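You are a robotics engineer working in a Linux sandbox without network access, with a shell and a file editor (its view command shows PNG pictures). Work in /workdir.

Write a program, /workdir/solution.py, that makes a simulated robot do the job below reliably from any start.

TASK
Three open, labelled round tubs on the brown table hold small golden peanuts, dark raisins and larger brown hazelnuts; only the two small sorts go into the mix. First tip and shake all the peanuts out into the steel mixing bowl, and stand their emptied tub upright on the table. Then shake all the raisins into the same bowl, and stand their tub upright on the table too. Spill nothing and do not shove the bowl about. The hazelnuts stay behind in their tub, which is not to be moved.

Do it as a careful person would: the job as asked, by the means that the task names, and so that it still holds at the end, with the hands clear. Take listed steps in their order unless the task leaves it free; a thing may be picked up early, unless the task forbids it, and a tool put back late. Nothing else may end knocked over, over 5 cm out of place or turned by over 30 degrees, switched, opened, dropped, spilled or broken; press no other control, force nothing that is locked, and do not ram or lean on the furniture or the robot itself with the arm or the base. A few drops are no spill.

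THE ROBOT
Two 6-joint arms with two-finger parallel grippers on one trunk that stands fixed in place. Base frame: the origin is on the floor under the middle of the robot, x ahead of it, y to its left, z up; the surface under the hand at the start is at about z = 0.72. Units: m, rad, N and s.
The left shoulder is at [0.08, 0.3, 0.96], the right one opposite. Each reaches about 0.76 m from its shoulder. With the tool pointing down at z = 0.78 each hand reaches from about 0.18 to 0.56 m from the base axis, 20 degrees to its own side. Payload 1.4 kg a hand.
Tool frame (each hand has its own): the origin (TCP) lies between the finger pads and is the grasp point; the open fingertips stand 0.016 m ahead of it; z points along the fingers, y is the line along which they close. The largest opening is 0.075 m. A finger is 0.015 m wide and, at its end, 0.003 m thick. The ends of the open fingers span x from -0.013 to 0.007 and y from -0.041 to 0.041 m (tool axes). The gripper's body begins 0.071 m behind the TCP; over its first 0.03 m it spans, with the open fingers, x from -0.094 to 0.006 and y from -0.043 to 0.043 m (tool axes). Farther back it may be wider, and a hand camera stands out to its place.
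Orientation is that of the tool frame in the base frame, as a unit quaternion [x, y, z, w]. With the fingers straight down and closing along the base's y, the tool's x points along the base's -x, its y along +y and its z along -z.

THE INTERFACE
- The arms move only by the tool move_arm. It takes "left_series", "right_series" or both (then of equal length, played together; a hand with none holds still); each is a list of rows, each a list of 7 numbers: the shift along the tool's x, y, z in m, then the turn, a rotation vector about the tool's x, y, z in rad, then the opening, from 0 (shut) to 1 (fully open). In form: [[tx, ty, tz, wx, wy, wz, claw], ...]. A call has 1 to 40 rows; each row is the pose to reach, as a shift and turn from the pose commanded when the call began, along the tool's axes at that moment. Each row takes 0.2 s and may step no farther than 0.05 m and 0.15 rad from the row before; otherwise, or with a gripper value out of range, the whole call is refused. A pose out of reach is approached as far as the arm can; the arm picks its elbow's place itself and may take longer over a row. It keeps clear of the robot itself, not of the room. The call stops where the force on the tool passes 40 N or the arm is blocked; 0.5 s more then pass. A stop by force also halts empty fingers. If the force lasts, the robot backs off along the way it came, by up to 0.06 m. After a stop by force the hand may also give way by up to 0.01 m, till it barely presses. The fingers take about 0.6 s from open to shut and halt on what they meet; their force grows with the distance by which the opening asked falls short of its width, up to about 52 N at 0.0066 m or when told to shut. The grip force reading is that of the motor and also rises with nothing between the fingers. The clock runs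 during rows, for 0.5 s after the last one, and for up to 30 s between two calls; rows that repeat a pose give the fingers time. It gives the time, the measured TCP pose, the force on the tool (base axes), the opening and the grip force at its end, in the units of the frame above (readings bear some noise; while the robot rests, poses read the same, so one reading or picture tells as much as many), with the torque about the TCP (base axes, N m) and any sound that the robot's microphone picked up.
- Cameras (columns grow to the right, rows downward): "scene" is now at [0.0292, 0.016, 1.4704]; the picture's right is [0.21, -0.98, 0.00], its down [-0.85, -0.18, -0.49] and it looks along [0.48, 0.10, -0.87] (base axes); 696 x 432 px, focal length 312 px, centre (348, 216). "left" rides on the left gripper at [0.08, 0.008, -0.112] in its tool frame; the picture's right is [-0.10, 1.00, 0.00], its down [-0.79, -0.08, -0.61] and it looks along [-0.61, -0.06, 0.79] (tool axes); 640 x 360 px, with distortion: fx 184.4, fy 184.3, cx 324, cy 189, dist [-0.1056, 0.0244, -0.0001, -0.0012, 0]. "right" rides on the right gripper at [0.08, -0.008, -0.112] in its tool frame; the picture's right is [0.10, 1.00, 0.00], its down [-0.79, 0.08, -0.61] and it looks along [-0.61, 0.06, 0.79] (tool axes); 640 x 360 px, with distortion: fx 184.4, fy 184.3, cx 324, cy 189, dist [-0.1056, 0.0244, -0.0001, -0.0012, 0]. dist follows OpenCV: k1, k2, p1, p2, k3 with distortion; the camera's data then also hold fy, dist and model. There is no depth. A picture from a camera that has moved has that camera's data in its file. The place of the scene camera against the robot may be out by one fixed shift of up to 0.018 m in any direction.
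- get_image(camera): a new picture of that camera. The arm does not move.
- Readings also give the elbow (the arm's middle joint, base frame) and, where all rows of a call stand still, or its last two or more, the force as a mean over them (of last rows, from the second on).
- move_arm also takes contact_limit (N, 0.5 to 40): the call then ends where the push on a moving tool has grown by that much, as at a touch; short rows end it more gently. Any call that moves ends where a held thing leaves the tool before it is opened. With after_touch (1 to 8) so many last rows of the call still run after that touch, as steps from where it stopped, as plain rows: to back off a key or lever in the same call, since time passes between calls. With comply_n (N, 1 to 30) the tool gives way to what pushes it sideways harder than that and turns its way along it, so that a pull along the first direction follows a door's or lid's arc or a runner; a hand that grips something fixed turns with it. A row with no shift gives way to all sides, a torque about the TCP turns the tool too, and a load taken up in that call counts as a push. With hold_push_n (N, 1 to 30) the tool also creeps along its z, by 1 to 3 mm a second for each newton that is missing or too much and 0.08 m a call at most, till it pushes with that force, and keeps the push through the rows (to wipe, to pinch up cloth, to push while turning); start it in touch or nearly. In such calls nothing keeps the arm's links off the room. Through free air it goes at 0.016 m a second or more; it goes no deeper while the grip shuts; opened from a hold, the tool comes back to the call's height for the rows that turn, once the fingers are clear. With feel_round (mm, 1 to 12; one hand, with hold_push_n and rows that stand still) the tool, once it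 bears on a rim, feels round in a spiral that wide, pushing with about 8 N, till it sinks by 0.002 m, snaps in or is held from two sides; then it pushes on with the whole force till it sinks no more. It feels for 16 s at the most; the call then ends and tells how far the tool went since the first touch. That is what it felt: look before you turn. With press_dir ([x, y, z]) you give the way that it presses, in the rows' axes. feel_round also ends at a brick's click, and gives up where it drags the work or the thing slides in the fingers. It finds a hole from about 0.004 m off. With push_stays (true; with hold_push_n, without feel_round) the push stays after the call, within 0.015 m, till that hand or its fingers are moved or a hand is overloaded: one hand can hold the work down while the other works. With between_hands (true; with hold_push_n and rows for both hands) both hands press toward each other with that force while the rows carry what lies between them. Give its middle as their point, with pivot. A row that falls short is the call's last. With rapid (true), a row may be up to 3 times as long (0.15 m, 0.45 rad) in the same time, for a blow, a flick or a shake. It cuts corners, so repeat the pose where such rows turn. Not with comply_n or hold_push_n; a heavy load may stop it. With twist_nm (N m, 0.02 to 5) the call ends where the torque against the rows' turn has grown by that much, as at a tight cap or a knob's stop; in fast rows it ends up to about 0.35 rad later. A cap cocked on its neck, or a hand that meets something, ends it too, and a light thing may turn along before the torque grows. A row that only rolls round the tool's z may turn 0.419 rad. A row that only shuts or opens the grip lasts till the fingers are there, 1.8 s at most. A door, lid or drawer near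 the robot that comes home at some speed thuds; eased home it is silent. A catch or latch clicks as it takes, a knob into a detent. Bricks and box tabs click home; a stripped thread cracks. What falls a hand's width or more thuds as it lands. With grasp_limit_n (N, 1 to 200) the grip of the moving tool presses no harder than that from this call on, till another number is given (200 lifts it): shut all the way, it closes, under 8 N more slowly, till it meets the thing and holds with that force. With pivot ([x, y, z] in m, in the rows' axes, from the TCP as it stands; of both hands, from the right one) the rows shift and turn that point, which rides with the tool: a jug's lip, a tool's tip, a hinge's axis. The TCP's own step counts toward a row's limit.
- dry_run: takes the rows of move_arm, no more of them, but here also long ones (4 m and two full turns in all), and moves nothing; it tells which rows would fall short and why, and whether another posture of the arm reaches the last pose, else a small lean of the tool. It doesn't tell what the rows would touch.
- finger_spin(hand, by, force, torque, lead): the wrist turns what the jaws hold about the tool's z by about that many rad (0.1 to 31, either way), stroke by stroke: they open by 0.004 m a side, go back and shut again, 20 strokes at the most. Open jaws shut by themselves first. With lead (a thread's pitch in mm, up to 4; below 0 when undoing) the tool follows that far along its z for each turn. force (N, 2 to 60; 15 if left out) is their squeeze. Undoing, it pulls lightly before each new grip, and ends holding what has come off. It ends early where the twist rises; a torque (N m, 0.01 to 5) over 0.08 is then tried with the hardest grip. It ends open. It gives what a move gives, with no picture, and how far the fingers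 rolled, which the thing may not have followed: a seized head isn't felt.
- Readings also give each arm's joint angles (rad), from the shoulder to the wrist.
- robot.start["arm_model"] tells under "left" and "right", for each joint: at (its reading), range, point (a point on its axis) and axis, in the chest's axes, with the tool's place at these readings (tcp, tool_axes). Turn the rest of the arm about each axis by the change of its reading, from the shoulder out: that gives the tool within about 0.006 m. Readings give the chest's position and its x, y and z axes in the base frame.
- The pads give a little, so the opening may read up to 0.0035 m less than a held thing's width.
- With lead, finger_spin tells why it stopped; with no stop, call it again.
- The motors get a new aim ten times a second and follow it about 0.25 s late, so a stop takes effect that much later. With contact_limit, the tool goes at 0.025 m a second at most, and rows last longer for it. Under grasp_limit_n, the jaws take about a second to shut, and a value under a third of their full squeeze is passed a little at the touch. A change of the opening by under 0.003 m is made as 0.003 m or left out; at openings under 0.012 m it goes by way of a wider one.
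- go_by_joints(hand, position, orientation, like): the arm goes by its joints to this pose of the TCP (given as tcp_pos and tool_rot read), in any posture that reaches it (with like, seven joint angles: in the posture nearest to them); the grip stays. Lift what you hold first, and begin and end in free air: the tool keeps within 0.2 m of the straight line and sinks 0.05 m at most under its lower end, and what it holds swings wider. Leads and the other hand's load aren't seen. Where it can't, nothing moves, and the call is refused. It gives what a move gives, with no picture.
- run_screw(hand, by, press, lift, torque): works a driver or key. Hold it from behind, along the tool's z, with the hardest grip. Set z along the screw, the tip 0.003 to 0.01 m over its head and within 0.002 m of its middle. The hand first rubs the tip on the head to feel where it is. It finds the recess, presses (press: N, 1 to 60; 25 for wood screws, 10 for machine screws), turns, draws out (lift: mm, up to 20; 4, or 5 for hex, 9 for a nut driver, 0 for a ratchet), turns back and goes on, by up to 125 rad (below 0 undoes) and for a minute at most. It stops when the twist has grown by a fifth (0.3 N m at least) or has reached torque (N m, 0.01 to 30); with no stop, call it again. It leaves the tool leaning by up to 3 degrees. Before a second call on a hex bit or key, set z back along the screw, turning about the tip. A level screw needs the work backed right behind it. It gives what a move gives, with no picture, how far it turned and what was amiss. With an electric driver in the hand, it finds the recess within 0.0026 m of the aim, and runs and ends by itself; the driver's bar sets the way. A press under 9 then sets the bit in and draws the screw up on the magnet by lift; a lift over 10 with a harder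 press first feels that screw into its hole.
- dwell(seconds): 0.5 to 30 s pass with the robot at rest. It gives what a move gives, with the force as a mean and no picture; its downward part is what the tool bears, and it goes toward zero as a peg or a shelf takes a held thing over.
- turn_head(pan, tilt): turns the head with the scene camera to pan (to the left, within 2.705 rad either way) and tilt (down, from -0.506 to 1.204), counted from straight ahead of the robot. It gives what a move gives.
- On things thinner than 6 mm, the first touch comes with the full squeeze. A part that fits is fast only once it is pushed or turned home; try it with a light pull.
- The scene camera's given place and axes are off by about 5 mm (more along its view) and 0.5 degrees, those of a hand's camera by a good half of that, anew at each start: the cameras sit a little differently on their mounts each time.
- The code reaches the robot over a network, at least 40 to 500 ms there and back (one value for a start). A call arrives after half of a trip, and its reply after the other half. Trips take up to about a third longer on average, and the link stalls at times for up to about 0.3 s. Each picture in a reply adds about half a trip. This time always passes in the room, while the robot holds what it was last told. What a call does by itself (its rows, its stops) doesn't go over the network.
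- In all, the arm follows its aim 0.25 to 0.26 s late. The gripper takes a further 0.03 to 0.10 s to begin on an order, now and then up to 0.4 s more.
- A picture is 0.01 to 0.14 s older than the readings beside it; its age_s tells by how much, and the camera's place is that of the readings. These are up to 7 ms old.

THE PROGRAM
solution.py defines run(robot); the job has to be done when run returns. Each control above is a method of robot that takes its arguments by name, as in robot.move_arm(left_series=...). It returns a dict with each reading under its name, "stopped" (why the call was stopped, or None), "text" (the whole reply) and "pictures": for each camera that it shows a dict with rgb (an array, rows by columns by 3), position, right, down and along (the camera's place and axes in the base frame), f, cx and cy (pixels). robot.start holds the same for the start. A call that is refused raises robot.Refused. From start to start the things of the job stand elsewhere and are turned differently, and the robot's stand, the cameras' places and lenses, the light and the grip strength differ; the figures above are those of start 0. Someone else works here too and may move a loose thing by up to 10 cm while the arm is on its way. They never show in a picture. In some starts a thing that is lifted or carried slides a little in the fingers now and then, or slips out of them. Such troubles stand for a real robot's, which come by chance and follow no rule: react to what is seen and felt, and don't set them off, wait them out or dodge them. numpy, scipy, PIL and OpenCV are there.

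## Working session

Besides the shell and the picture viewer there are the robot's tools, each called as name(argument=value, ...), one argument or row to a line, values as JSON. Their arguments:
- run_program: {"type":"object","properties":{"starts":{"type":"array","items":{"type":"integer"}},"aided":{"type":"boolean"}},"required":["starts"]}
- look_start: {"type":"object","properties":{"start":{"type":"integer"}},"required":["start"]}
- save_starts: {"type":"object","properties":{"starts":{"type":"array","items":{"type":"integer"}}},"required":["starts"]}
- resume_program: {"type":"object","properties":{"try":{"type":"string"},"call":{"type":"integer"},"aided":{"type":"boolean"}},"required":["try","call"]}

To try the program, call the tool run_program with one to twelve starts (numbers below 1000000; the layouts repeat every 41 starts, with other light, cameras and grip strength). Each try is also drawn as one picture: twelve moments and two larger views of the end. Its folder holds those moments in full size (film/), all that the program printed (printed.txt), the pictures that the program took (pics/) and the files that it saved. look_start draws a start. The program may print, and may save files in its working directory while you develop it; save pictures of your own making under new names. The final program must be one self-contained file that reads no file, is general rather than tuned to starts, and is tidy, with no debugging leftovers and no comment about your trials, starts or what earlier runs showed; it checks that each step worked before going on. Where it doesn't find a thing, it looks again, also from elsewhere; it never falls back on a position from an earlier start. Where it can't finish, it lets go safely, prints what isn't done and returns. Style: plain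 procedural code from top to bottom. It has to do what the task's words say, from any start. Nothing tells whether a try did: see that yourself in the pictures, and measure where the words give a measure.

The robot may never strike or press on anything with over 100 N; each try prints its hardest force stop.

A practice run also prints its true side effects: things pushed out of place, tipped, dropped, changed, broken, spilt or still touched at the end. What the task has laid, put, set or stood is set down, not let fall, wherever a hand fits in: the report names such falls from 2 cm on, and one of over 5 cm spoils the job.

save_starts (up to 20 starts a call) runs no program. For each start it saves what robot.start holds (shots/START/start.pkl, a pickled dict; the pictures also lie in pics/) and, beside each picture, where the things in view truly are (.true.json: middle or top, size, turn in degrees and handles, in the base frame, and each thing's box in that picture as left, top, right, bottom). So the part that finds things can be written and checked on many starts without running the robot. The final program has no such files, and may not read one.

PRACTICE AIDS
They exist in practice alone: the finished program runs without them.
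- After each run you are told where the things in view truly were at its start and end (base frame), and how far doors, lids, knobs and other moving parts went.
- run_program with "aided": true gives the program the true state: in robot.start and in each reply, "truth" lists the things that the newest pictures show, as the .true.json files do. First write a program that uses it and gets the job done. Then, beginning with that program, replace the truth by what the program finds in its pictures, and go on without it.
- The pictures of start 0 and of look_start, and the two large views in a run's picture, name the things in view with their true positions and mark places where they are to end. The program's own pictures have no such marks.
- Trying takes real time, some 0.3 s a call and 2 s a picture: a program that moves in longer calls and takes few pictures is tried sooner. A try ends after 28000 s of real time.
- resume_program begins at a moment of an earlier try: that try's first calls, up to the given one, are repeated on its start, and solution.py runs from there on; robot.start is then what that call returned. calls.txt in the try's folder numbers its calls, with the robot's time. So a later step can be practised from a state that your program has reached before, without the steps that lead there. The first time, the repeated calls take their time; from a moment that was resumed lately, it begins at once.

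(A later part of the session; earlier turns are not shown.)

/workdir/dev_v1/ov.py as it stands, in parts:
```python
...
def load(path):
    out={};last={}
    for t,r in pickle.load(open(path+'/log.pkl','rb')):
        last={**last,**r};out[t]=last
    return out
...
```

```bash
cd /workdir; cat dev/p_see.py; cat dev/rv.py
```

```text
# ---------------------------------------------------------------- seeing

EDGE_BINS = 12
UNSEEN = 0.2


def project(picture, points):
    """Pixel places of points given in the base frame; far outside the picture where they can't be seen."""
    d = points - picture["position"]
    depth = d @ picture["along"]
    x, y = (d @ picture[way] / np.maximum(depth, 1e-3) for way in ("right", "down"))
    r2 = x * x + y * y
    if "dist" in picture:
        k1, k2, p1, p2, k3 = picture["dist"]
        s = 1 + r2 * (k1 + r2 * (k2 + r2 * k3))
        x, y = x * s + 2 * p1 * x * y + p2 * (r2 + 2 * x * x), y * s + p1 * (r2 + 2 * y * y) + 2 * p2 * x * y
    uv = np.stack([picture["cx"] + picture["f"] * x, picture["cy"] + picture.get("fy", picture["f"]) * y], -1)
    return np.where(((depth > 0.01) & (r2 < 6))[..., None], uv, -5000.0)


def look_up(image, uv, outside=0.0, layer=None):
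    """Values of an image at pixel places."""
    u, v = np.rint(uv[..., 0]).astype(int), np.rint(uv[..., 1]).astype(int)
    inside = (u >= 0) & (v >= 0) & (u < image.shape[1]) & (v < image.shape[0])
    index = np.where(inside, v, 0), np.where(inside, u, 0)
    values = image[index] if layer is None else image[index + (layer,)]
    return np.where(inside if values.ndim == inside.ndim else inside[..., None], values, outside)


def region(picture, points, grow=0):
    """Mask of the convex outline of points."""
    mask = np.zeros(picture["rgb"].shape[:2], np.uint8)
    uv = project(picture, points)
    uv = uv[np.abs(uv).max(-1) < 4000]
    if len(uv) > 2:
        cv2.fillConvexPoly(mask, cv2.convexHull(np.rint(uv).astype(np.int32)), 1)
    return cv2.dilate(mask, np.ones((2 * grow + 1,) * 2, np.uint8)) > 0


def hand_mask(picture, pose, gap):
    """The part of a hand camera's picture that its own gripper fills."""
    parts = [[[x, y, z] for x in (-0.094, 0.008) for y in (-0.047, 0.047) for z in (-0.064, -0.09)],
             [[x, y, z] for x in (-0.07, -0.015) for y in (-0.03, 0.03) for z in (-0.08, -0.15)]]
    for s in (1, -1):
        inner = s * gap / 2
        parts.append([[0.005, inner, 0.016], [-0.008, inner + s * 0.003, 0.016], [0.006, inner, -0.06],
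                      [-0.08, inner, -0.055], [0.006, inner + s * 0.025, -0.06], [-0.06, inner + s * 0.04, -0.055]])
    return np.any([region(picture, pose[0] + np.array(part) @ pose[1].T, 3) for part in parts], 0)


def edge_maps(picture, median, hidden=None):
    """For each direction across an edge, how clearly each pixel lies on such an edge (0 to 1)."""
    rgb = cv2.medianBlur(picture["rgb"], median).astype(np.float32)
    r, g, b = np.moveaxis(np.log(cv2.GaussianBlur(rgb, (0, 0), 0.8) + 14), -1, 0)
    layers = np.stack([(r + g + 2 * b) / 4, 1.5 * (r - b)], -1)
    gx, gy = (cv2.Sobel(layers, cv2.CV_32F, i, 1 - i, scale=1 / 8) for i in (1, 0))
    maps = []
    for a in np.arange(EDGE_BINS) * np.pi / EDGE_BINS:
        across = np.linalg.norm(gx * np.cos(a) + gy * np.sin(a), axis=-1)
        along = np.linalg.norm(gy * np.cos(a) - gx * np.sin(a), axis=-1)
        edge = np.maximum(across - 1.5 * along, 0)
        maps.append(edge / (edge + 0.012 + 0.7 * cv2.GaussianBlur(across, (0, 0), 5)))
    maps = np.stack(maps, -1).astype(np.float32)
    if hidden is not None:
        maps[hidden] = UNSEEN
    return maps


def outline(shape, centre, axis, eye):
    """Points on the edges of a tub or bowl, a second point along the edge for each, and their weights."""
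    top, foot, height = (BOWL_R, BOWL_FOOT_R, BOWL_H) if shape == "bowl" else (TUB_R, TUB_FOOT_R, TUB_H)
    centre, axis = np.broadcast_arrays(centre, axis)
    to_eye = eye - centre
    rise = (to_eye * axis).sum(-1, keepdims=True)
    level = to_eye - rise * axis
    u = unit(level)
    v = np.cross(axis, u)

    def on_wall(angle, down):
        radius = top + (foot - top) * down
        return (centre[..., None, :] - (height * down)[..., None] * axis[..., None, :]
                + radius[..., None] * (np.cos(angle)[..., None] * u[..., None, :]
                                       + np.sin(angle)[..., None] * v[..., None, :]))

    zero = np.zeros(centre.shape[:-1] + (1,))
    if shape == "bowl":
        angle = zero + np.linspace(-np.pi, np.pi, 72, endpoint=False)
        return on_wall(angle, 0 * angle), on_wall(angle + 0.05, 0 * angle)
    graze = np.arccos(np.clip((top + rise * (top - foot) / height) / np.linalg.norm(level, axis=-1, keepdims=True),
                              -1, 0.95))
    side = np.linspace(0.06, 0.94, 12)
    angle = np.concatenate([zero + np.linspace(-np.pi, np.pi, 36, endpoint=False),
                            graze * np.linspace(-0.95, 0.95, 16), graze + 0 * side, 0 * side - graze], -1)
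    down = zero + np.concatenate([np.zeros(36), np.ones(16), side, side])
    curved = np.arange(76) < 52
    return on_wall(angle, down), on_wall(angle + 0.05 * curved, down + 0.05 * ~curved)


def edge_score(picture, maps, shape, centre, axis):
    points, further = outline(shape, centre, axis, picture["position"])
    uv = project(picture, points)
    step = project(picture, further) - uv
    across = np.rint(np.arctan2(step[..., 0], -step[..., 1]) * EDGE_BINS / np.pi).astype(int) % EDGE_BINS
    return look_up(maps, uv, UNSEEN, across).mean(-1)


def widen(maps, pixels):
    if pixels == 0:
        return maps
    wide = cv2.dilate(maps, np.ones((pixels + 1 | 1,) * 2, np.uint8))
    return cv2.GaussianBlur(wide, (0, 0), pixels / 2)


def fit(picture, maps, shape, centre, axis, shift, lean):
    """The middle of the rim, the axis and the score of the best match near a guess.

    shift (m, one number or x, y, z) and lean (rad, one number or across and toward the camera) say
    how far off the guess may be.
    """
    rng = np.random.default_rng(0)
    sideways = unit(np.cross(axis, picture["position"] - centre))
    shift, lean = shift * np.ones(3), lean * np.ones(2)
    leaning = lean[:, None] * [sideways, np.cross(axis, sideways)]

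    def scores(x, maps):
        axes = unit(axis + x[:, 3:] @ leaning)
        centres = centre + x[:, :3] * shift + (axes - axis) * (TUB_H / 2 if shape == "tub" else 0)
        return centres, axes, edge_score(picture, maps, shape, centres, axes) - 0.004 * (x * x).sum(1)

    x = rng.normal(size=(5000, 5))
    for pixels, keep in ((8, 160), (6, 80), (4, 40), (3, 24), (2, 12), (1, 8), (0, 6), (0, 3), (0, 1)):
        centres, axes, score = scores(x, widen(maps, pixels))
        best = np.argsort(-score)[:keep]
        depth = np.linalg.norm(centre - picture["position"])
        size = (pixels + 0.7) * 0.6 * depth / picture["f"]
        spread = np.minimum(np.concatenate([size / shift, 1.5 * size / TUB_H / lean]), 0.5)
        children = np.repeat(x[best], 1400 // keep, 0)
        noise = rng.normal(size=children.shape) * spread * rng.uniform(0.2, 1, (len(children), 1))
        noise[:, :3] += (rng.normal(size=(len(children), 1)) * unit(centre - picture["position"])
                         * np.minimum(2 * size / shift, 0.5))
        x = np.concatenate([x[best], children + noise])
    return centres[best[0]], axes[best[0]], score[best[0]]


def search(picture, maps, shape, count):
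    """The best matches of a standing tub or bowl anywhere in reach: (score, x and y), best first."""
    z = BOWL_Z if shape == "bowl" else TUB_Z
    grid = np.stack(np.meshgrid(np.arange(0.1, 0.95, 0.008), np.arange(-0.75, 0.75, 0.008), indexing="ij"), -1)
    scores = edge_score(picture, widen(maps, 2), shape, at_height(grid, z), UP).astype(np.float32)
    tops = np.argwhere(scores == cv2.dilate(scores, np.ones((9, 9), np.uint8)))
    steps = np.stack(np.meshgrid(*[np.linspace(-0.012, 0.012, 13)] * 2, np.linspace(-0.02, 0.02, 5)), -1).reshape(-1, 3)
    sharp, matches = widen(maps, 1), []
    for top in tops[np.argsort(-scores[tuple(tops.T)])[:count]]:
        centre = at_height(grid[tuple(top)], z)
        ray = picture["position"] - centre
        fine = edge_score(picture, sharp, shape, centre + steps * [1, 1, 0] + steps[:, 2:] * ray / ray[2], UP)
        matches.append((fine.max(), centre[:2] + steps[fine.argmax(), :2]))
    return sorted(matches, key=lambda match: -match[0])


def mismatch(picture, xy):
    """How unlike a tub of each sort, or an empty one, the thing standing at xy looks. None if it is no tub."""
    centre = at_height(xy, TUB_Z)
    body = region(picture, centre + TUB_POINTS * [0.9, 0.9, 1])
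    mouth = region(picture, centre + ring(0.045, 0, 12))
    around = region(picture, centre + TUB_POINTS, 4) & ~region(picture, centre + TUB_POINTS, 1)
    heap = region(picture, centre + np.concatenate([ring(0.04, -0.083, 12), ring(0.042, -0.06, 12)]))
    middle = region(picture, centre + ring(0.036, -0.065, 12))
    if min(middle.sum(), mouth.sum(), around.sum(), (body & ~heap).sum()) < 20:
        return None
    rgb = picture["rgb"] + 1.0
    blue = rgb[..., 2]
    if (np.median(blue[body]) < 1.6 * np.percentile(blue[around], 30)
            or np.percentile(blue[mouth], 20) > 1.7 * np.percentile(blue[body], 15)):
        return None
    # The milky wall serves as the white against which the contents' colour is judged.
    wall = np.median(rgb[body & ~heap], 0)
    rgb /= wall
    warmth = rgb[..., 0] - rgb[..., 2]
    r, g, b = rgb[heap & (warmth >= np.percentile(warmth[heap], 70))].mean(0)
    gold, yellow = r - b, (g - b) / max(r - b, 0.01)
    light = np.percentile(cv2.GaussianBlur(rgb[..., 1], (0, 0), 0.8)[middle], 10)
    tinted = (wall[0] / wall[2] - 1.22) / 0.08
    faults = {"peanuts": [(0.55 - gold) / 0.08, (0.6 - yellow) / 0.025],
              "hazelnuts": [(0.33 - gold) / 0.05, (yellow - 0.53) / 0.025],
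              "raisins": [(gold - 0.12) / 0.06, (light - 0.72) / 0.07, tinted],
              "empty": [(gold - 0.08) / 0.06, (0.82 - light) / 0.07, tinted]}
    return {kind: np.maximum(values, 0).sum() for kind, values in faults.items()}


def find_things(picture, names, places, poured, hidden=None):
    """Where a picture shows the bowl and the tubs in names: x and y by name, for those that it does show.

    places holds where things last stood, and poured the names of the tubs that may be empty.
    """
    maps = edge_maps(picture, 3, hidden)
    score, bowl = search(picture, maps, "bowl", 5)[0]
    found = {"bowl": bowl} if score > 0.63 else {}
    tubs, costs = [], []
    for score, xy in search(picture, maps, "tub", 20):
        if any(np.linalg.norm(xy - other) < 0.09 for other in tubs) or (found and np.linalg.norm(xy - bowl) < 0.13):
            continue
        unlike = mismatch(picture, xy)
        if unlike:
            tubs.append(xy)
            costs.append([min(unlike[name], unlike["empty"] if name in poured else np.inf)
                          + max(0.66 - score, 0) / 0.06
                          + (min(10 * np.linalg.norm(xy - places[name]), 2) - 0.7 if name in places else 0)
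                          for name in names])
    costs = np.array(costs + [[2.2] * len(names)] * len(names))
    for i, j in zip(*linear_sum_assignment(costs)):
        if i < len(tubs):
            found[names[j]] = tubs[i]
    return found


def bare_spots(picture, world, name):
    """Places where the table is seen to be free for the tub called name: x, y and a cost for each."""
    step = 0.005
    grid = np.stack(np.meshgrid(np.arange(0.05, 1.0, step), np.arange(-0.85, 0.85, step), indexing="ij"), -1)
    uv = project(picture, at_height(grid, TABLE_Z))
    colour = np.log(look_up(cv2.medianBlur(picture["rgb"], 5), uv, 255.0) + 8)
    covered = {other: look_up(region(picture, at_height(xy, 0) + (
        np.concatenate([ring(BOWL_R, BOWL_Z, 16), ring(BOWL_FOOT_R, TABLE_Z, 16)]) if other == "bowl"
        else TUB_POINTS + UP * TUB_Z), 3), uv) > 0 for other, xy in world.items()}
    known = np.any(list(covered.values()), 0)
    near = np.any([np.linalg.norm(grid - xy, axis=-1) < 0.13 for xy in world.values()], 0)
    off = colour - np.median(colour[near & ~known], 0)
    bare = (np.abs(off.mean(-1)) < 0.35) & (np.abs(off[..., 0] - off[..., 2]) < 0.3)
    bare |= covered[name] & (np.linalg.norm(grid - world[name], axis=-1) < 0.085)

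    def share(mask, radius):
        disc = cv2.getStructuringElement(cv2.MORPH_ELLIPSE, (2 * round(radius / step) + 1,) * 2).astype(np.float32)
        return cv2.filter2D(mask.astype(np.float32), -1, disc / disc.sum(), borderType=cv2.BORDER_CONSTANT)

    _, parts = cv2.connectedComponents((share(bare | known, 0.075) > 0.92).astype(np.uint8))
    joined = np.isin(parts, parts[known]) & (parts > 0)
    doubt, far_doubt = 1 - share(bare, 0.075), 1 - share(bare | known, 0.13)
    free = (joined & (doubt < 0.08) & (far_doubt < 0.3)) | (np.linalg.norm(grid - world[name], axis=-1) < 0.012)
    spots = np.concatenate([grid, np.minimum(25 * doubt + 2 * far_doubt, 2.5)[..., None]], -1)
    return spots[::3, ::3][free[::3, ::3]]
exec(open('/workdir/dev/p_head.py').read()+open('/workdir/dev/p_plan.py').read()+open('/workdir/dev/p_see.py').read())
import sys,time,pickle,glob
sys.path.insert(0,'/workdir/dev')
from mont import mont,lab
np.set_printoptions(precision=3,suppress=True,linewidth=200)
def L(run): return pickle.load(open(f'/workdir/runs/{run}/log.pkl','rb'))
def pose(e,h): return np.array(e['reading'][h+'_tcp_pos']),Rotation.from_quat(e['reading'][h+'_tool_rot']).as_matrix()
def draw(im,pic,shape,c,a,col):
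    for u in project(pic,outline(shape,c,a,pic['position'])[0]):
        if abs(u).max()<2000: cv2.circle(im,(int(round(u[0])),int(round(u[1]))),1,col,-1)
def nearest(e,c):
    T=[t for t in e.get('truth') or [] if t['name'].startswith('tub of')]
    return min(T,key=lambda t:np.linalg.norm(t['centre']-c)) if T else None
def view(e,label=''):
    im=lab(e['picture']['rgb'],label+e['tag'])
    if 'seen' in e:
        draw(im,e['picture'],'tub',*e['guess'][:2],(0,0,255));draw(im,e['picture'],'tub',*e['seen'][:2],(0,255,0))
        cv2.putText(im,f"{e['seen'][2]:.2f}",(200,20),0,.6,(0,255,255),2)
    return im
def text(run):
    for e in L(run):
        r=e['reading']
        if 'goal' in e:
            h=e['hand'];p,R=pose(e,h)
            print(f"{r['t']:6.1f} {e['tag']} {h[0]} dp{((p-e['goal'][0])*1000).round().astype(int)} dR{(rotvec(R@e['goal'][1].T)/DEG).round().astype(int)} F{np.round(r[h+'_ft_force']).astype(int)} gap {r[h+'_finger_gap']} {r[h+'_gripper_force']} {r['stopped'] or ''}")
        elif e['camera']!='scene':
            h=e['camera'];p,R=pose(e,h);o=f"       == {e['tag']}"
            if 'seen' in e:
                c,a,s=e['seen'];o+=f" s{s:.2f} inhand {(R.T@(c-p)*1000).round().astype(int)} ax {(R.T@a).round(2)} dguess {((c-e['guess'][0])*1000).round().astype(int)}"
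            else: c,a=p,UP
            t=nearest(e,c-a*.044)
            if t:o+=f" true {t['name'][7:10]} tilt {t['tilt']} z{t['foot_top_z']}"+(f" err {((c-a*.044-t['centre'])*1000).round().astype(int)} seen tilt {np.arccos(a[2])/DEG:.0f}" if 'seen' in e else '')
            print(o)
if __name__=='__main__':
    if len(sys.argv)==2:text(sys.argv[1])
    else:
        tags=sys.argv[2].split(',');cam=sys.argv[3] if len(sys.argv)>3 else 'hand'
        ims=[view(e,r.split('start')[1]+' ') for r in sys.argv[1].split(',') for e in L(r) if 'picture' in e and e['tag'] in tags and (e['camera']=='scene')==(cam=='scene')]
        mont(ims,'/workdir/dev/m0.png',int(sys.argv[4]) if len(sys.argv)>4 else 4,float(sys.argv[5]) if len(sys.argv)>5 else .65)
```

```bash
cd /workdir; python3 dev/rv.py 011_start24; cat runs/011_start24/printed.txt
```

```text
   1.2 move l dp[-1  0 -7] dR[0 1 0] F[ 0 -1 -2] gap 0.0749 0.0 
   2.6 joints l dp[ 3  2 -3] dR[0 0 0] F[1 0 0] gap 0.0749 0.1 
   3.9 move r dp[-2 -1 -6] dR[0 1 0] F[-6  0 -5] gap 0.0749 0.1 
   5.4 joints r dp[1 1 1] dR[0 1 1] F[3 0 3] gap 0.0749 0.2 
  11.8 joints l dp[-4  3  3] dR[0 1 0] F[-5  2  0] gap 0.0749 0.0 
  13.4 move l dp[ 4 -2  1] dR[ 0 -1  0] F[-3  2  2] gap 0.064 0.0 
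       == look s0.54 inhand [ 27 -35 158] ax [-0.3  -0.67 -0.68] dguess [-19  -3 -31] true pea tilt 0 z[0.72, 0.808] err [ -9   0 -31] seen tilt 5
  19.3 move l dp[-1 -4  1] dR[-1  0  0] F[-7  3  2] gap 0.064 0.1 
  20.1 move l dp[ 4 -1  6] dR[ 0 -1  0] F[ 0 -1  2] gap 0.064 0.1 
  20.9 move l dp[ 0  1 -1] dR[0 0 0] F[-2  1  1] gap 0.064 0.2 
       == hover s0.37 inhand [ 35 -25  48] ax [-0.46 -0.78 -0.42] dguess [22  0  3] true pea tilt 0 z[0.72, 0.808] err [ 12   0 -28] seen tilt 5
  22.9 move l dp[-15   5   2] dR[1 2 0] F[ 1 -1  0] gap 0.064 0.1 
  23.6 move l dp[-22   7 -19] dR[2 4 0] F[ 2 -1 -5] gap 0.064 0.5 
  24.9 move l dp[11 -5 37] dR[-2 -5  0] F[-16   5   4] gap 0.064 0.1 
  26.3 move l dp[-4  2 -9] dR[1 2 0] F[0 0 0] gap 0.064 0.1 
  27.6 move l dp[15 -6 44] dR[-2 -5  0] F[-2  0  2] gap 0.064 0.1 stopped in row 1 (left hand): the arm was blocked; the commanded pose is now the measured one
  29.6 move l dp[  1   2 -39] dR[1 3 0] F[-4  2 -3] gap 0.064 0.1 
  31.4 joints l dp[6 2 0] dR[ 1 -1  0] F[ 1 -1 -1] gap 0.064 0.0 
  37.4 joints l dp[-4  6  0] dR[0 1 1] F[-9  3 -1] gap 0.064 0.1 
  38.9 move l dp[ 3 -4  0] dR[0 0 0] F[-10   4  -1] gap 0.064 0.0 
       == look s0.50 inhand [ 31  45 160] ax [-0.4   0.62 -0.68] dguess [ -1   6 -29] true pea tilt 0 z[0.72, 0.808] err [-10   4 -29] seen tilt 4
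  44.9 move l dp[ 2  1 -3] dR[1 0 0] F[-10   4   2] gap 0.064 0.1 
  45.7 move l dp[ 5 -2  6] dR[ 0 -1  0] F[11 -3 -1] gap 0.064 0.1 
  46.5 move l dp[-1  0  0] dR[0 0 0] F[ 6 -2  0] gap 0.064 0.0 
       == hover s0.29 inhand [55 -1 16] ax [-0.58  0.73 -0.37] dguess [ -7   3 -12] true pea tilt 0 z[0.72, 0.808] err [-14   9 -41] seen tilt 2
  49.6 move l dp[ 9 -5 27] dR[-1 -3  0] F[ 2 -1  1] gap 0.064 0.3 
  50.8 move l dp[ 3 -2  7] dR[ 0 -1  0] F[10 -4  0] gap 0.0643 0.5 
  52.1 move l dp[ -9   4 -26] dR[1 2 0] F[ 7 -3 -5] gap 0.064 0.1 stopped in row 1 (left hand): the arm was blocked (hand on something outside); the commanded pose is now the measured one
  54.9 move l dp[-3  3 29] dR[-2 -4  0] F[-7  3 -3] gap 0.064 0.1 
  56.6 joints l dp[ 5  3 -1] dR[ 1 -1  0] F[ 2 -1  0] gap 0.064 0.2 
  63.0 joints l dp[-3  6  2] dR[1 1 0] F[-1  1  1] gap 0.064 0.0 
  64.5 move l dp[ 3 -3  2] dR[ 0 -1  0] F[-10   5  -1] gap 0.064 0.1 
       == look s0.53 inhand [ 25 -40 169] ax [-0.35 -0.69 -0.64] dguess [ -5  -4 -30] true pea tilt 0 z[0.72, 0.808] err [-10   2 -30] seen tilt 6
  71.3 move l dp[-1 -5 -6] dR[0 1 0] F[-8  4  3] gap 0.064 0.0 
  72.1 move l dp[ 0  2 -3] dR[ 0 -1  0] F[ 2 -1  0] gap 0.064 0.1 
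  72.9 move l dp[ 2  1 -2] dR[0 0 0] F[ 8 -3 -3] gap 0.064 0.2 
       == hover s0.32 inhand [ 42 -20  54] ax [-0.46 -0.85 -0.25] dguess [30  1 -4] true pea tilt 0 z[0.72, 0.808] err [ 17   1 -34] seen tilt 9
  75.3 move l dp[-18   1  23] dR[1 1 0] F[ 4 -2 -4] gap 0.064 0.1 
  76.0 move l dp[-26   4  -4] dR[2 4 0] F[ 3 -1 -6] gap 0.064 0.1 
  77.3 move l dp[-11  -3  43] dR[ 0 -2  0] F[2 0 2] gap 0.064 0.1 stopped in row 1 (left hand): the arm was blocked; the commanded pose is now the measured one
  79.3 move l dp[  2   2 -31] dR[1 3 0] F[-6  3 -3] gap 0.064 0.1 
  81.2 joints l dp[3 1 4] dR[ 1 -2  0] F[ 0 -3 -2] gap 0.064 0.0 
  87.5 joints l dp[-4  4  2] dR[0 1 0] F[-8  6 -3] gap 0.064 0.2 
  89.1 move l dp[ 3 -5  3] dR[-1 -1  0] F[-5  2  1] gap 0.064 0.0 
       == look s0.52 inhand [ 15 -42 180] ax [-0.33 -0.69 -0.64] dguess [  6   2 -32] true pea tilt 0 z[0.72, 0.808] err [ -8   3 -32] seen tilt 6
  93.9 move l dp[  5   1 -10] dR[0 0 0] F[ 1  0 -2] gap 0.064 0.1 
  95.6 joints l dp[ 4  3 -2] dR[1 0 1] F[ 2 -1 -1] gap 0.064 0.0 
 103.0 joints l dp[-4  4  4] dR[0 1 0] F[-2  1  1] gap 0.064 0.1 
 104.6 move l dp[ 3 -3  1] dR[ 0 -1  0] F[-6  3  1] gap 0.064 0.0 
       == look s0.47 inhand [ 26  68 155] ax [-0.39  0.52 -0.76] dguess [-13  11 -16] true pea tilt 0 z[0.72, 0.808] err [-16   9 -16] seen tilt 4
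 111.7 move l dp[  0   1 -12] dR[1 1 0] F[-1  0  2] gap 0.064 0.0 
 112.7 move l dp[-2  0 -8] dR[0 0 0] F[10 -4 -3] gap 0.064 0.0 
 113.4 move l dp[2 0 4] dR[-1 -1  0] F[10 -4 -4] gap 0.064 0.0 
 114.2 move l dp[-1 -1  1] dR[0 0 0] F[ 0  0 -3] gap 0.064 0.0 
       == hover s0.25 inhand [60 -8 14] ax [-0.52  0.77 -0.36] dguess [-12   9 -18] true pea tilt 0 z[0.72, 0.808] err [-25  22 -34] seen tilt 2
 117.2 move l dp[ 2  0 -3] dR[0 0 0] F[ 5  0 -3] gap 0.064 0.2 
 119.0 joints l dp[ 4  2 -3] dR[1 0 0] F[ 1  0 -2] gap 0.064 0.1 
 126.2 joints l dp[-2  5  2] dR[0 1 0] F[-3  3  0] gap 0.064 0.0 
 127.8 move l dp[ 2 -4  2] dR[ 0 -1  0] F[-2  1  1] gap 0.064 0.0 
       == look s0.52 inhand [ 28 -52 181] ax [-0.34 -0.69 -0.64] dguess [ 10 -12 -33] true pea tilt 0 z[0.72, 0.808] err [-10   2 -33] seen tilt 6
 133.4 move l dp[  4   0 -10] dR[0 0 0] F[ 0  1 -2] gap 0.064 0.1 
 135.0 joints l dp[ 3  2 -3] dR[0 0 1] F[ 1 -2 -2] gap 0.064 0.0 
 142.8 joints l dp[-3  3  4] dR[0 1 0] F[-5  2  0] gap 0.064 0.0 
 144.3 move l dp[ 3 -4  5] dR[ 0 -1  0] F[-1  0  2] gap 0.064 0.1 
       == look s0.50 inhand [ 31  66 177] ax [-0.43  0.54 -0.72] dguess [ -3   4 -31] true pea tilt 0 z[0.72, 0.808] err [-12   4 -31] seen tilt 3
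 149.4 move l dp[  4   0 -13] dR[0 0 0] F[ 5 -2  0] gap 0.064 0.1 
 151.1 joints l dp[ 4  3 -1] dR[1 0 0] F[ 3 -1 -1] gap 0.064 0.1 
 157.7 joints l dp[-1  4  4] dR[0 1 0] F[-1  1  1] gap 0.064 0.0 
 159.3 move l dp[ 2 -3  4] dR[ 0 -1  0] F[-5  3  1] gap 0.064 0.1 
       == look s0.53 inhand [ 25 -43 177] ax [-0.32 -0.7  -0.63] dguess [  3  -5 -31] true pea tilt 0 z[0.72, 0.808] err [-10   2 -31] seen tilt 7
 163.4 move l dp[  2  -1 -14] dR[0 1 0] F[ 7 -2  0] gap 0.064 0.0 
 165.1 joints l dp[ 4  2 -2] dR[1 0 1] F[ 1 -2 -4] gap 0.064 0.1 
 171.2 joints l dp[-3  3  4] dR[0 1 0] F[ 4 -1  2] gap 0.064 0.1 
 172.7 move l dp[ 6 -2  5] dR[ 0 -1  0] F[2 0 2] gap 0.064 0.2 
       == look s0.50 inhand [ 32  63 174] ax [-0.41  0.54 -0.73] dguess [ -4   6 -30] true pea tilt 0 z[0.72, 0.808] err [-12   4 -30] seen tilt 4
 178.6 move l dp[ -5   4 -20] dR[2 3 0] F[-10   3   3] gap 0.064 0.0 
 179.8 move l dp[ 0  0 -4] dR[-1 -1  0] F[-10   4   2] gap 0.064 0.0 
 180.6 move l dp[ 2 -1 -1] dR[0 0 0] F[ 1  0 -2] gap 0.064 0.1 
       == hover s0.23 inhand [47 -5 22] ax [-0.56  0.78 -0.26] dguess [-10  -1 -12] true pea tilt 0 z[0.72, 0.808] err [-21   9 -43] seen tilt 7
 183.2 move l dp[-2 -1  1] dR[0 0 0] F[-3  1 -3] gap 0.064 0.1 
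 185.0 joints l dp[ 4  2 -3] dR[0 0 0] F[ 2 -2 -5] gap 0.064 0.1 
 190.8 joints l dp[-1  4  4] dR[0 0 0] F[0 2 2] gap 0.064 0.0 
 192.4 move l dp[-2 -2 -4] dR[0 1 0] F[-8  5 -1] gap 0.064 0.1 
       == look s0.51 inhand [ 21 -57 175] ax [-0.35 -0.66 -0.66] dguess [  5  -5 -32] true pea tilt 0 z[0.72, 0.808] err [ -9   1 -32] seen tilt 5
 196.4 move l dp[ 6  0 -6] dR[-1 -1  0] F[ 7 -3  0] gap 0.064 0.2 
 198.1 joints l dp[ 3  2 -3] dR[1 0 1] F[ 2 -2  0] gap 0.064 0.0 
peanuts left 1 slant 44 tip 42 heading 48 5.6
  STOPPED 27.6 stopped in row 1 (left hand): the arm was blocked; the commanded pose 
Starting over: stopped in row 1 (left hand): the arm was blocked; the commanded pose is now the measured one
peanuts left -1 slant 54 tip 42 heading 292 5.5
  STOPPED 52.1 stopped in row 1 (left hand): the arm was blocked (hand on something o
Starting over: stopped in row 1 (left hand): the arm was blocked (hand on something outside); the commanded pose is now the measured one
peanuts left 1 slant 49 tip 48 heading 44 6.1
  STOPPED 77.3 stopped in row 1 (left hand): the arm was blocked; the commanded pose 
Starting over: stopped in row 1 (left hand): the arm was blocked; the commanded pose is now the measured one
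Starting over: the hand does not reach the tub
peanuts left -1 slant 54 tip 48 heading 292 6.6
Starting over: the tub is not where it was seen
Starting over: the hand does not reach the tub
Starting over: the hand does not reach the tub
Starting over: the hand does not reach the tub
peanuts left -1 slant 54 tip 48 heading 288 11.7
Starting over: the tub is not where it was seen
Starting over: the hand does not reach the tub
Not done: emptying the tub of peanuts, emptying the tub of raisins
```

```bash
cd /workdir; ls shots | tr '\n' ' '; python3 - <<'E'
import json,glob,numpy as np
for s in range(31):
    f=glob.glob(f'shots/{s}/**/*scene*.true.json',recursive=True)
    if not f: continue
    T=json.load(open(f[0]))
    T=T if isinstance(T,list) else T.get('things',T)
    o=f'{s:2d} '
    for t in T:
        n=t['name']
        if n.startswith('tub of') or 'bowl' in n:
            c=np.array(t['centre']);d=min(np.hypot(c[0]-.06,c[1]-.3),np.hypot(c[0]-.06,c[1]+.3))
            o+=f"{n[-9:]:>9} {c[0]:.2f},{c[1]:+.2f} d{d:.2f} | "
    print(o)
E
```

```text
0 1 10 11 12 13 14 15 16 17 18 19 2 20 21 22 23 24 25 26 27 28 29 3 30 4 5 6 7 8 9  0 f peanuts 0.57,-0.07 d0.56 | xing bowl 0.48,+0.18 d0.44 | f raisins 0.76,+0.05 d0.74 | hazelnuts 0.68,+0.27 d0.62 | 
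 1 f peanuts 0.50,-0.14 d0.47 | xing bowl 0.44,+0.19 d0.39 | f raisins 0.67,+0.14 d0.63 | hazelnuts 0.65,+0.32 d0.59 | 
 2 f peanuts 0.53,-0.07 d0.52 | xing bowl 0.36,+0.22 d0.32 | f raisins 0.68,+0.13 d0.65 | hazelnuts 0.68,+0.32 d0.62 | 
 3 f peanuts 0.61,-0.08 d0.59 | xing bowl 0.41,+0.06 d0.42 | f raisins 0.74,+0.03 d0.74 | hazelnuts 0.69,+0.27 d0.63 | 
 4 f peanuts 0.62,-0.03 d0.62 | xing bowl 0.41,+0.21 d0.36 | f raisins 0.75,+0.13 d0.71 | hazelnuts 0.73,+0.30 d0.67 | 
 5 f peanuts 0.73,-0.01 d0.73 | xing bowl 0.45,+0.19 d0.41 | f raisins 0.76,+0.18 d0.71 | hazelnuts 0.73,+0.33 d0.67 | 
 6 f peanuts 0.59,+0.01 d0.60 | xing bowl 0.35,+0.20 d0.30 | f raisins 0.67,+0.20 d0.62 | hazelnuts 0.68,+0.34 d0.62 | 
 7 f peanuts 0.55,-0.11 d0.52 | xing bowl 0.45,+0.14 d0.42 | f raisins 0.69,+0.14 d0.65 | hazelnuts 0.72,+0.27 d0.66 | 
 8 f peanuts 0.77,-0.04 d0.76 | xing bowl 0.44,+0.08 d0.44 | f raisins 0.69,+0.10 d0.66 | hazelnuts 0.78,+0.32 d0.72 | 
 9 f peanuts 0.53,+0.05 d0.54 | xing bowl 0.46,+0.28 d0.40 | f raisins 0.71,+0.14 d0.67 | hazelnuts 0.74,+0.32 d0.68 | 
10 f peanuts 0.44,-0.15 d0.41 | xing bowl 0.36,+0.17 d0.33 | f raisins 0.71,+0.07 d0.69 | hazelnuts 0.63,+0.27 d0.57 | 
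11 f peanuts 0.62,-0.11 d0.59 | xing bowl 0.41,-0.06 d0.42 | f raisins 0.70,+0.05 d0.69 | hazelnuts 0.67,+0.22 d0.62 | 
12 f peanuts 0.71,-0.11 d0.68 | xing bowl 0.52,+0.19 d0.48 | f raisins 0.75,+0.09 d0.73 | hazelnuts 0.73,+0.24 d0.67 | 
13 f peanuts 0.62,-0.07 d0.60 | xing bowl 0.42,+0.17 d0.39 | f raisins 0.69,+0.10 d0.67 | hazelnuts 0.68,+0.27 d0.62 | 
14 f peanuts 0.61,-0.08 d0.59 | xing bowl 0.48,+0.24 d0.42 | f raisins 0.77,+0.01 d0.76 | hazelnuts 0.78,+0.33 d0.72 | 
15 f peanuts 0.60,-0.13 d0.57 | xing bowl 0.41,-0.03 d0.44 | f raisins 0.63,+0.00 d0.64 | hazelnuts 0.68,+0.22 d0.63 | 
16 f peanuts 0.21,-0.44 d0.21 | xing bowl 0.29,-0.21 d0.24 | f raisins 0.54,-0.40 d0.49 | hazelnuts 0.63,-0.25 d0.57 | 
17 f peanuts 0.51,-0.10 d0.49 | xing bowl 0.38,+0.20 d0.34 | f raisins 0.65,+0.06 d0.63 | hazelnuts 0.64,+0.32 d0.58 | 
18 f peanuts 0.46,-0.13 d0.43 | xing bowl 0.44,+0.09 d0.44 | f raisins 0.72,-0.05 d0.70 | hazelnuts 0.67,+0.22 d0.61 | 
19 f peanuts 0.62,-0.13 d0.59 | xing bowl 0.53,+0.23 d0.47 | f raisins 0.76,+0.10 d0.73 | hazelnuts 0.78,+0.32 d0.72 | 
20 f peanuts 0.44,-0.18 d0.40 | xing bowl 0.40,+0.18 d0.36 | f raisins 0.65,+0.11 d0.62 | hazelnuts 0.63,+0.27 d0.57 | 
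21 f peanuts 0.56,-0.14 d0.53 | xing bowl 0.42,+0.11 d0.40 | f raisins 0.69,+0.09 d0.66 | hazelnuts 0.70,+0.22 d0.64 | 
22 f peanuts 0.70,+0.04 d0.69 | xing bowl 0.49,+0.20 d0.44 | f raisins 0.73,+0.17 d0.68 | hazelnuts 0.78,+0.39 d0.73 | 
23 f peanuts 0.55,-0.19 d0.50 | xing bowl 0.40,+0.14 d0.37 | f raisins 0.67,+0.05 d0.66 | hazelnuts 0.71,+0.22 d0.66 | 
24 f peanuts 0.78,+0.04 d0.76 | xing bowl 0.49,+0.10 d0.47 | f raisins 0.77,+0.19 d0.71 | hazelnuts 0.78,+0.38 d0.72 | 
25 f peanuts 0.61,-0.07 d0.60 | xing bowl 0.40,+0.04 d0.42 | f raisins 0.74,+0.14 d0.70 | hazelnuts 0.73,+0.32 d0.67 | 
26 f peanuts 0.71,-0.07 d0.69 | xing bowl 0.55,-0.19 d0.50 | f raisins 0.74,+0.16 d0.69 | hazelnuts 0.58,+0.24 d0.53 |      bowl 0.28,+0.56 d0.34 | 
27 f peanuts 0.55,-0.12 d0.52 | xing bowl 0.44,+0.21 d0.39 | f raisins 0.67,+0.13 d0.63 | hazelnuts 0.69,+0.27 d0.63 | 
28 f peanuts 0.58,-0.18 d0.53 | xing bowl 0.43,+0.16 d0.40 | f raisins 0.69,+0.13 d0.66 | hazelnuts 0.69,+0.27 d0.63 | 
29 f peanuts 0.50,-0.09 d0.49 | xing bowl 0.40,+0.24 d0.34 | f raisins 0.66,+0.18 d0.61 | hazelnuts 0.68,+0.33 d0.62 | 
30 f peanuts 0.60,-0.06 d0.59 | xing bowl 0.40,+0.09 d0.40 | f raisins 0.74,+0.02 d0.73 | hazelnuts 0.68,+0.29 d0.62 | 
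```

```bash
cd /workdir; python3 dev/rv.py 011_start24 look,hover hand 4 .6; ls runs/011_start24 runs/011_start24/film
```

```text
runs/011_start24:
calls.txt
film
film.png
log.pkl
pics
printed.txt
solution.py

runs/011_start24/film:
00_0s.png
01_13s.png
02_33s.png
03_51s.png
04_65s.png
05_87s.png
06_97s.png
07_119s.png
08_135s.png
09_152s.png
10_173s.png
11_198s.png
```

View /workdir/dev/m0.png

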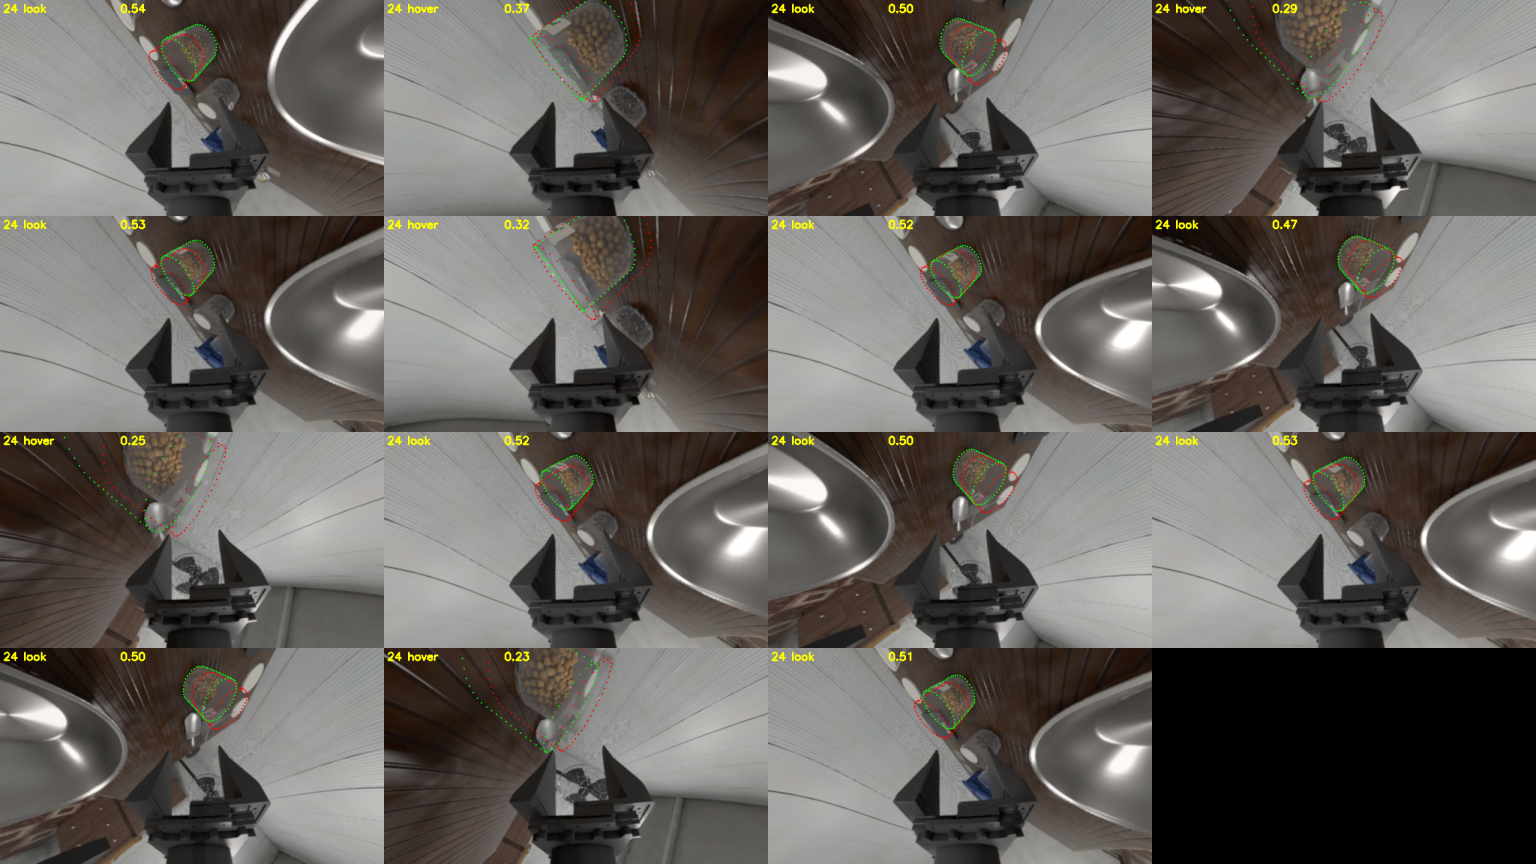

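View /workdir/runs/011_start24/film.png

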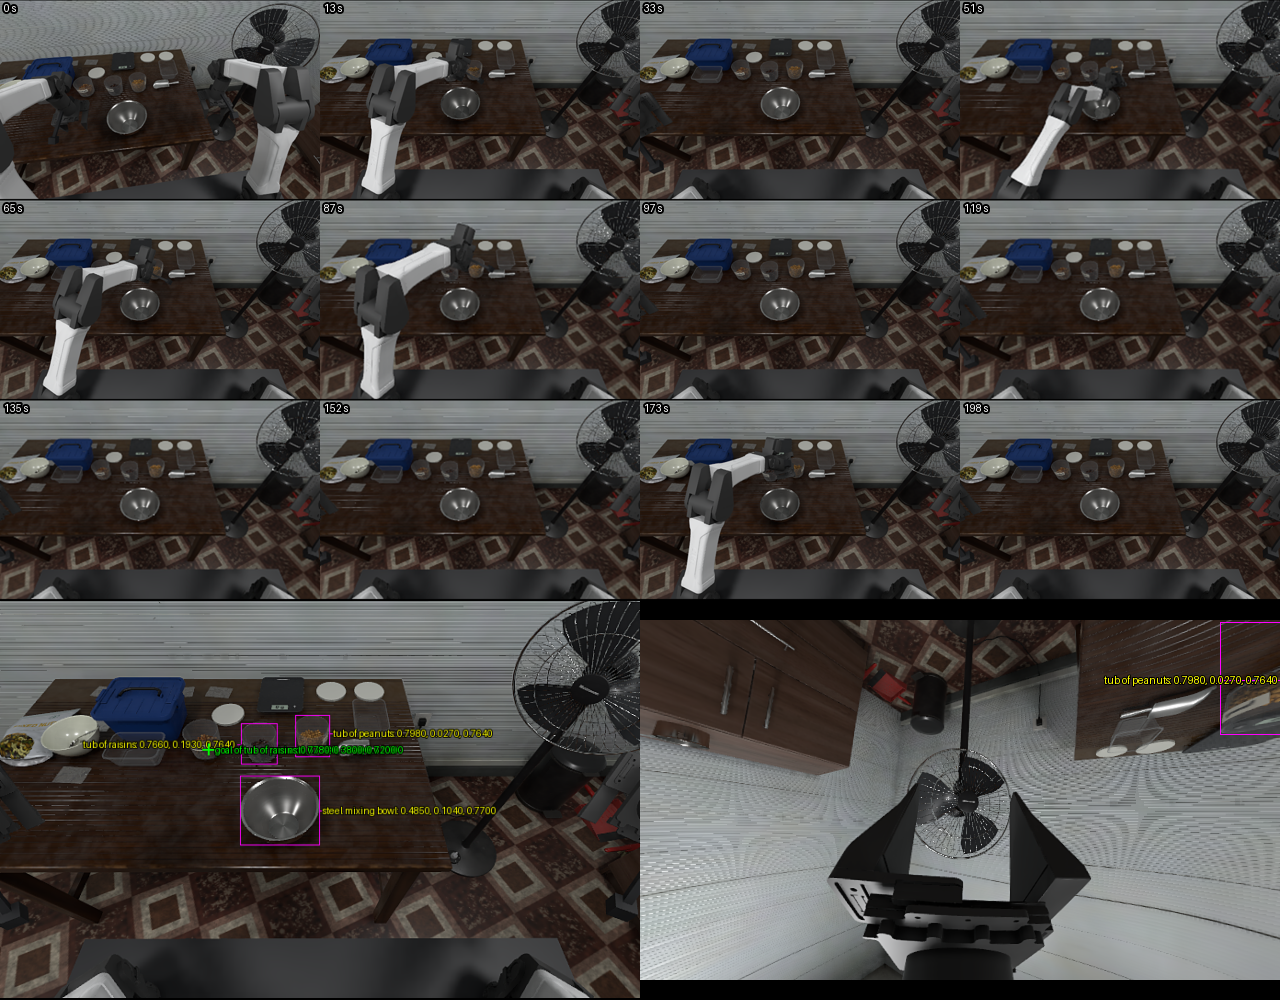

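```bash
cd /workdir; cat dev/t_lag.py; python3 dev/t_lag.py 011_start24 left 10 56; head -c 1500 runs/011_start24/calls.txt
```

```text
exec(open('/workdir/dev/rv.py').read().split("if __name__")[0])
run=sys.argv[1];h=sys.argv[2];cmd=None;prev=None
for e in L(run):
    if 'goal' not in e or e['hand']!=h:continue
    r=e['reading'];m=pose(e,h);short=[k for k in r if 'reach' in k]
    if e['tag']=='joints':cmd=e['goal']
    elif cmd is not None:
        D=cmd[1]@prev[1].T;cmd=cmd[0]+D@(e['goal'][0]-prev[0]),D@e['goal'][1]
    if cmd is not None and float(sys.argv[3])<r['t']<float(sys.argv[4]):
        qc=posture(h,*cmd)[0];qm=posture(h,*m)[0];qp=posture(h,*prev)[0]
        print(f"{r['t']:6.1f} {e['tag'][:4]} m-cmd {((m[0]-cmd[0])*1000).round().astype(int)!s:15s} m-goal {((m[0]-e['goal'][0])*1000).round().astype(int)!s:15s} dq {((qm-qc)*1000).round().astype(int)!s:28s} moved {((qm-qp)*1000).round().astype(int)} {'SHORT' if short else ''} {'STOP' if r['stopped'] else ''}")
    if short or r['stopped']:cmd=m
    prev=m
  11.8 join m-cmd [-4  3  3]      m-goal [-4  3  3]      dq [  5  -3 -18  40  -8   5]    moved [ -946  1299 -1001  -103   227 -1356]  
  13.4 move m-cmd [-1  1  3]      m-goal [ 4 -2  1]      dq [  1 -10   4   8   0   2]    moved [  -8  201   10 -248   16   -8]  
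  19.3 move m-cmd [-2 -3  4]      m-goal [-1 -4  1]      dq [ -2 -16  11  14 -10  -5]    moved [ -23  458 -406 -303  230   57]  
  20.1 move m-cmd [ 1 -4  9]      m-goal [ 4 -1  6]      dq [ -1 -12  -7  10 -11  -3]    moved [  4   5 -13 -18   8  10]  
  20.9 move m-cmd [ 1 -3  9]      m-goal [ 0  1 -1]      dq [ -1 -17  10  -5  -9  -2]    moved [  0  22 -29  22   3  -1]  
  22.9 move m-cmd [-14   1  10]   m-goal [-15   5   2]   dq [ -7 -50  43  41   6  -5]    moved [   8  271 -373  148    2    5] SHORT 
  23.6 move m-cmd [-22   7 -19]   m-goal [-22   7 -19]   dq [-5 11  0 70 14 -3]          moved [  0  49 -43  29   0  -1] SHORT 
  24.9 move m-cmd [11 -5 37]      m-goal [11 -5 37]      dq [ -1 -60  43 -71   0   3]    moved [   4 -266  443 -346  -14    7]  
  26.3 move m-cmd [10 -4 28]      m-goal [-4  2 -9]      dq [  0 -47  28 -38  -3   5]    moved [   2  205 -327  241   -3   -1]  
  27.6 move m-cmd [ 25 -10  72]   m-goal [15 -6 44]      dq [ -1 -75 -13 -67   1   6]    moved [  -3 -115  124 -137    7   -1]  STOP
  29.6 move m-cmd [  1   2 -39]   m-goal [  1   2 -39]   dq [  5  69 -25  18  -6   6]    moved [   1 -493  379  177   -3    3]  
  31.4 join m-cmd [6 2 0]         m-goal [6 2 0]         dq [-12   5   9 -34  15 -10]    moved [  955 -1639  1236   525  -471  1279]  
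  37.4 join m-cmd [-4  6  0]      m-goal [-4  6  0]      dq [ 7 -8 -1 33 -1 -4]          moved [-930 1290 -978 -135 -253 1177]  
  38.9 move m-cmd [-3  3 -1]      m-goal [ 3 -4  0]      dq [ 3 -4 -1 24 -3 -7]          moved [ -11  216  -26 -217   -2    1]  
  44.9 move m-cmd [-3  4 -6]      m-goal [ 2  1 -3]      dq [ 4 -6 13 22  1  5]          moved [ -29  545 -483 -444  -44 -110]  
  45.7 move m-cmd [2 2 0]         m-goal [ 5 -2  6]      dq [  4  16 -35  23   0  10]    moved [ -2  11 -29 -17  -1  -9]  
  46.5 move m-cmd [1 2 0]         m-goal [-1  0  0]      dq [ 3  1  0 -2 -1  6]          moved [  0  15 -26  30   0  -9]  
  49.6 move m-cmd [11 -2 27]      m-goal [ 9 -5 27]      dq [  2 -18 -19 -26   3   5]    moved [  -1   89   50 -195    4    3]  
  50.8 move m-cmd [15 -4 34]      m-goal [ 3 -2  7]      dq [  1 -17 -30 -39   6  11]    moved [   0   82 -120   77   -1    7]  
  52.1 move m-cmd [ 7 -1  8]      m-goal [ -9   4 -26]   dq [  1  32 -69   1   6  18]    moved [  1  82 -96  87  -3   2]  STOP
  54.9 move m-cmd [-3  3 29]      m-goal [-3  3 29]      dq [  3 -77  85 -80  -3   0]    moved [   4 -901  669  160   -4    1]  
1 1.2 s move_arm
2 2.6 s go_by_joints
3 3.9 s move_arm
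4 5.4 s go_by_joints
5 6.5 s turn_head
6 6.6 s get_image
7 11.8 s go_by_joints
8 13.4 s move_arm
9 13.5 s get_image
10 15.5 s get_image
11 19.3 s move_arm
12 20.1 s move_arm
13 20.9 s move_arm
14 21.0 s get_image
15 22.9 s move_arm
16 23.6 s move_arm
17 24.9 s move_arm
18 26.3 s move_arm
19 27.6 s move_arm
20 29.6 s move_arm
21 31.4 s go_by_joints
22 32.5 s turn_head
23 32.6 s get_image
24 37.4 s go_by_joints
25 38.9 s move_arm
26 39.0 s get_image
27 40.9 s get_image
28 44.9 s move_arm
29 45.7 s move_arm
30 46.5 s move_arm
31 46.5 s get_image
32 49.6 s move_arm
33 50.8 s move_arm
34 52.1 s move_arm
35 54.9 s move_arm
36 56.6 s go_by_joints
37 57.7 s turn_head
38 57.7 s get_image
39 63.0 s go_by_joints
40 64.5 s move_arm
41 64.6 s get_image
42 67.3 s get_image
43 71.3 s move_arm
44 72.1 s move_arm
45 72.9 s move_arm
46 73.0 s get_image
47 75.3 s move_arm
48 76.0 s move_arm
49 77.3 s move_arm
50 79.3 s move_arm
51 81.2 s go_by_joints
52 82.3 s turn_head
53 82.3 s get_image
54 87.5 s go_by_joints
55 89.1 s move_arm
56 89.1 s get_image
57 91.5 s get_image
58 93.9 s move_arm
59 95.6 s go_by_joints
60 96.7 s turn_head
61 96.7 s get_image
62 103.0 s go_by_joints
63 104.6 s move_arm
64 104.7 s get_image
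65 107.6 s get_image
66 111.7 s move_arm
67 112.7 s move_arm
68 113.4 s move_arm
69 114.2 s move_arm
70 114.3 s get_image
71 117.2 s move_arm
72 119.0 s go_by_joints
73 120.1 s turn_head
74 120.2 s get_image
75 126.2 s go_by_joint
```

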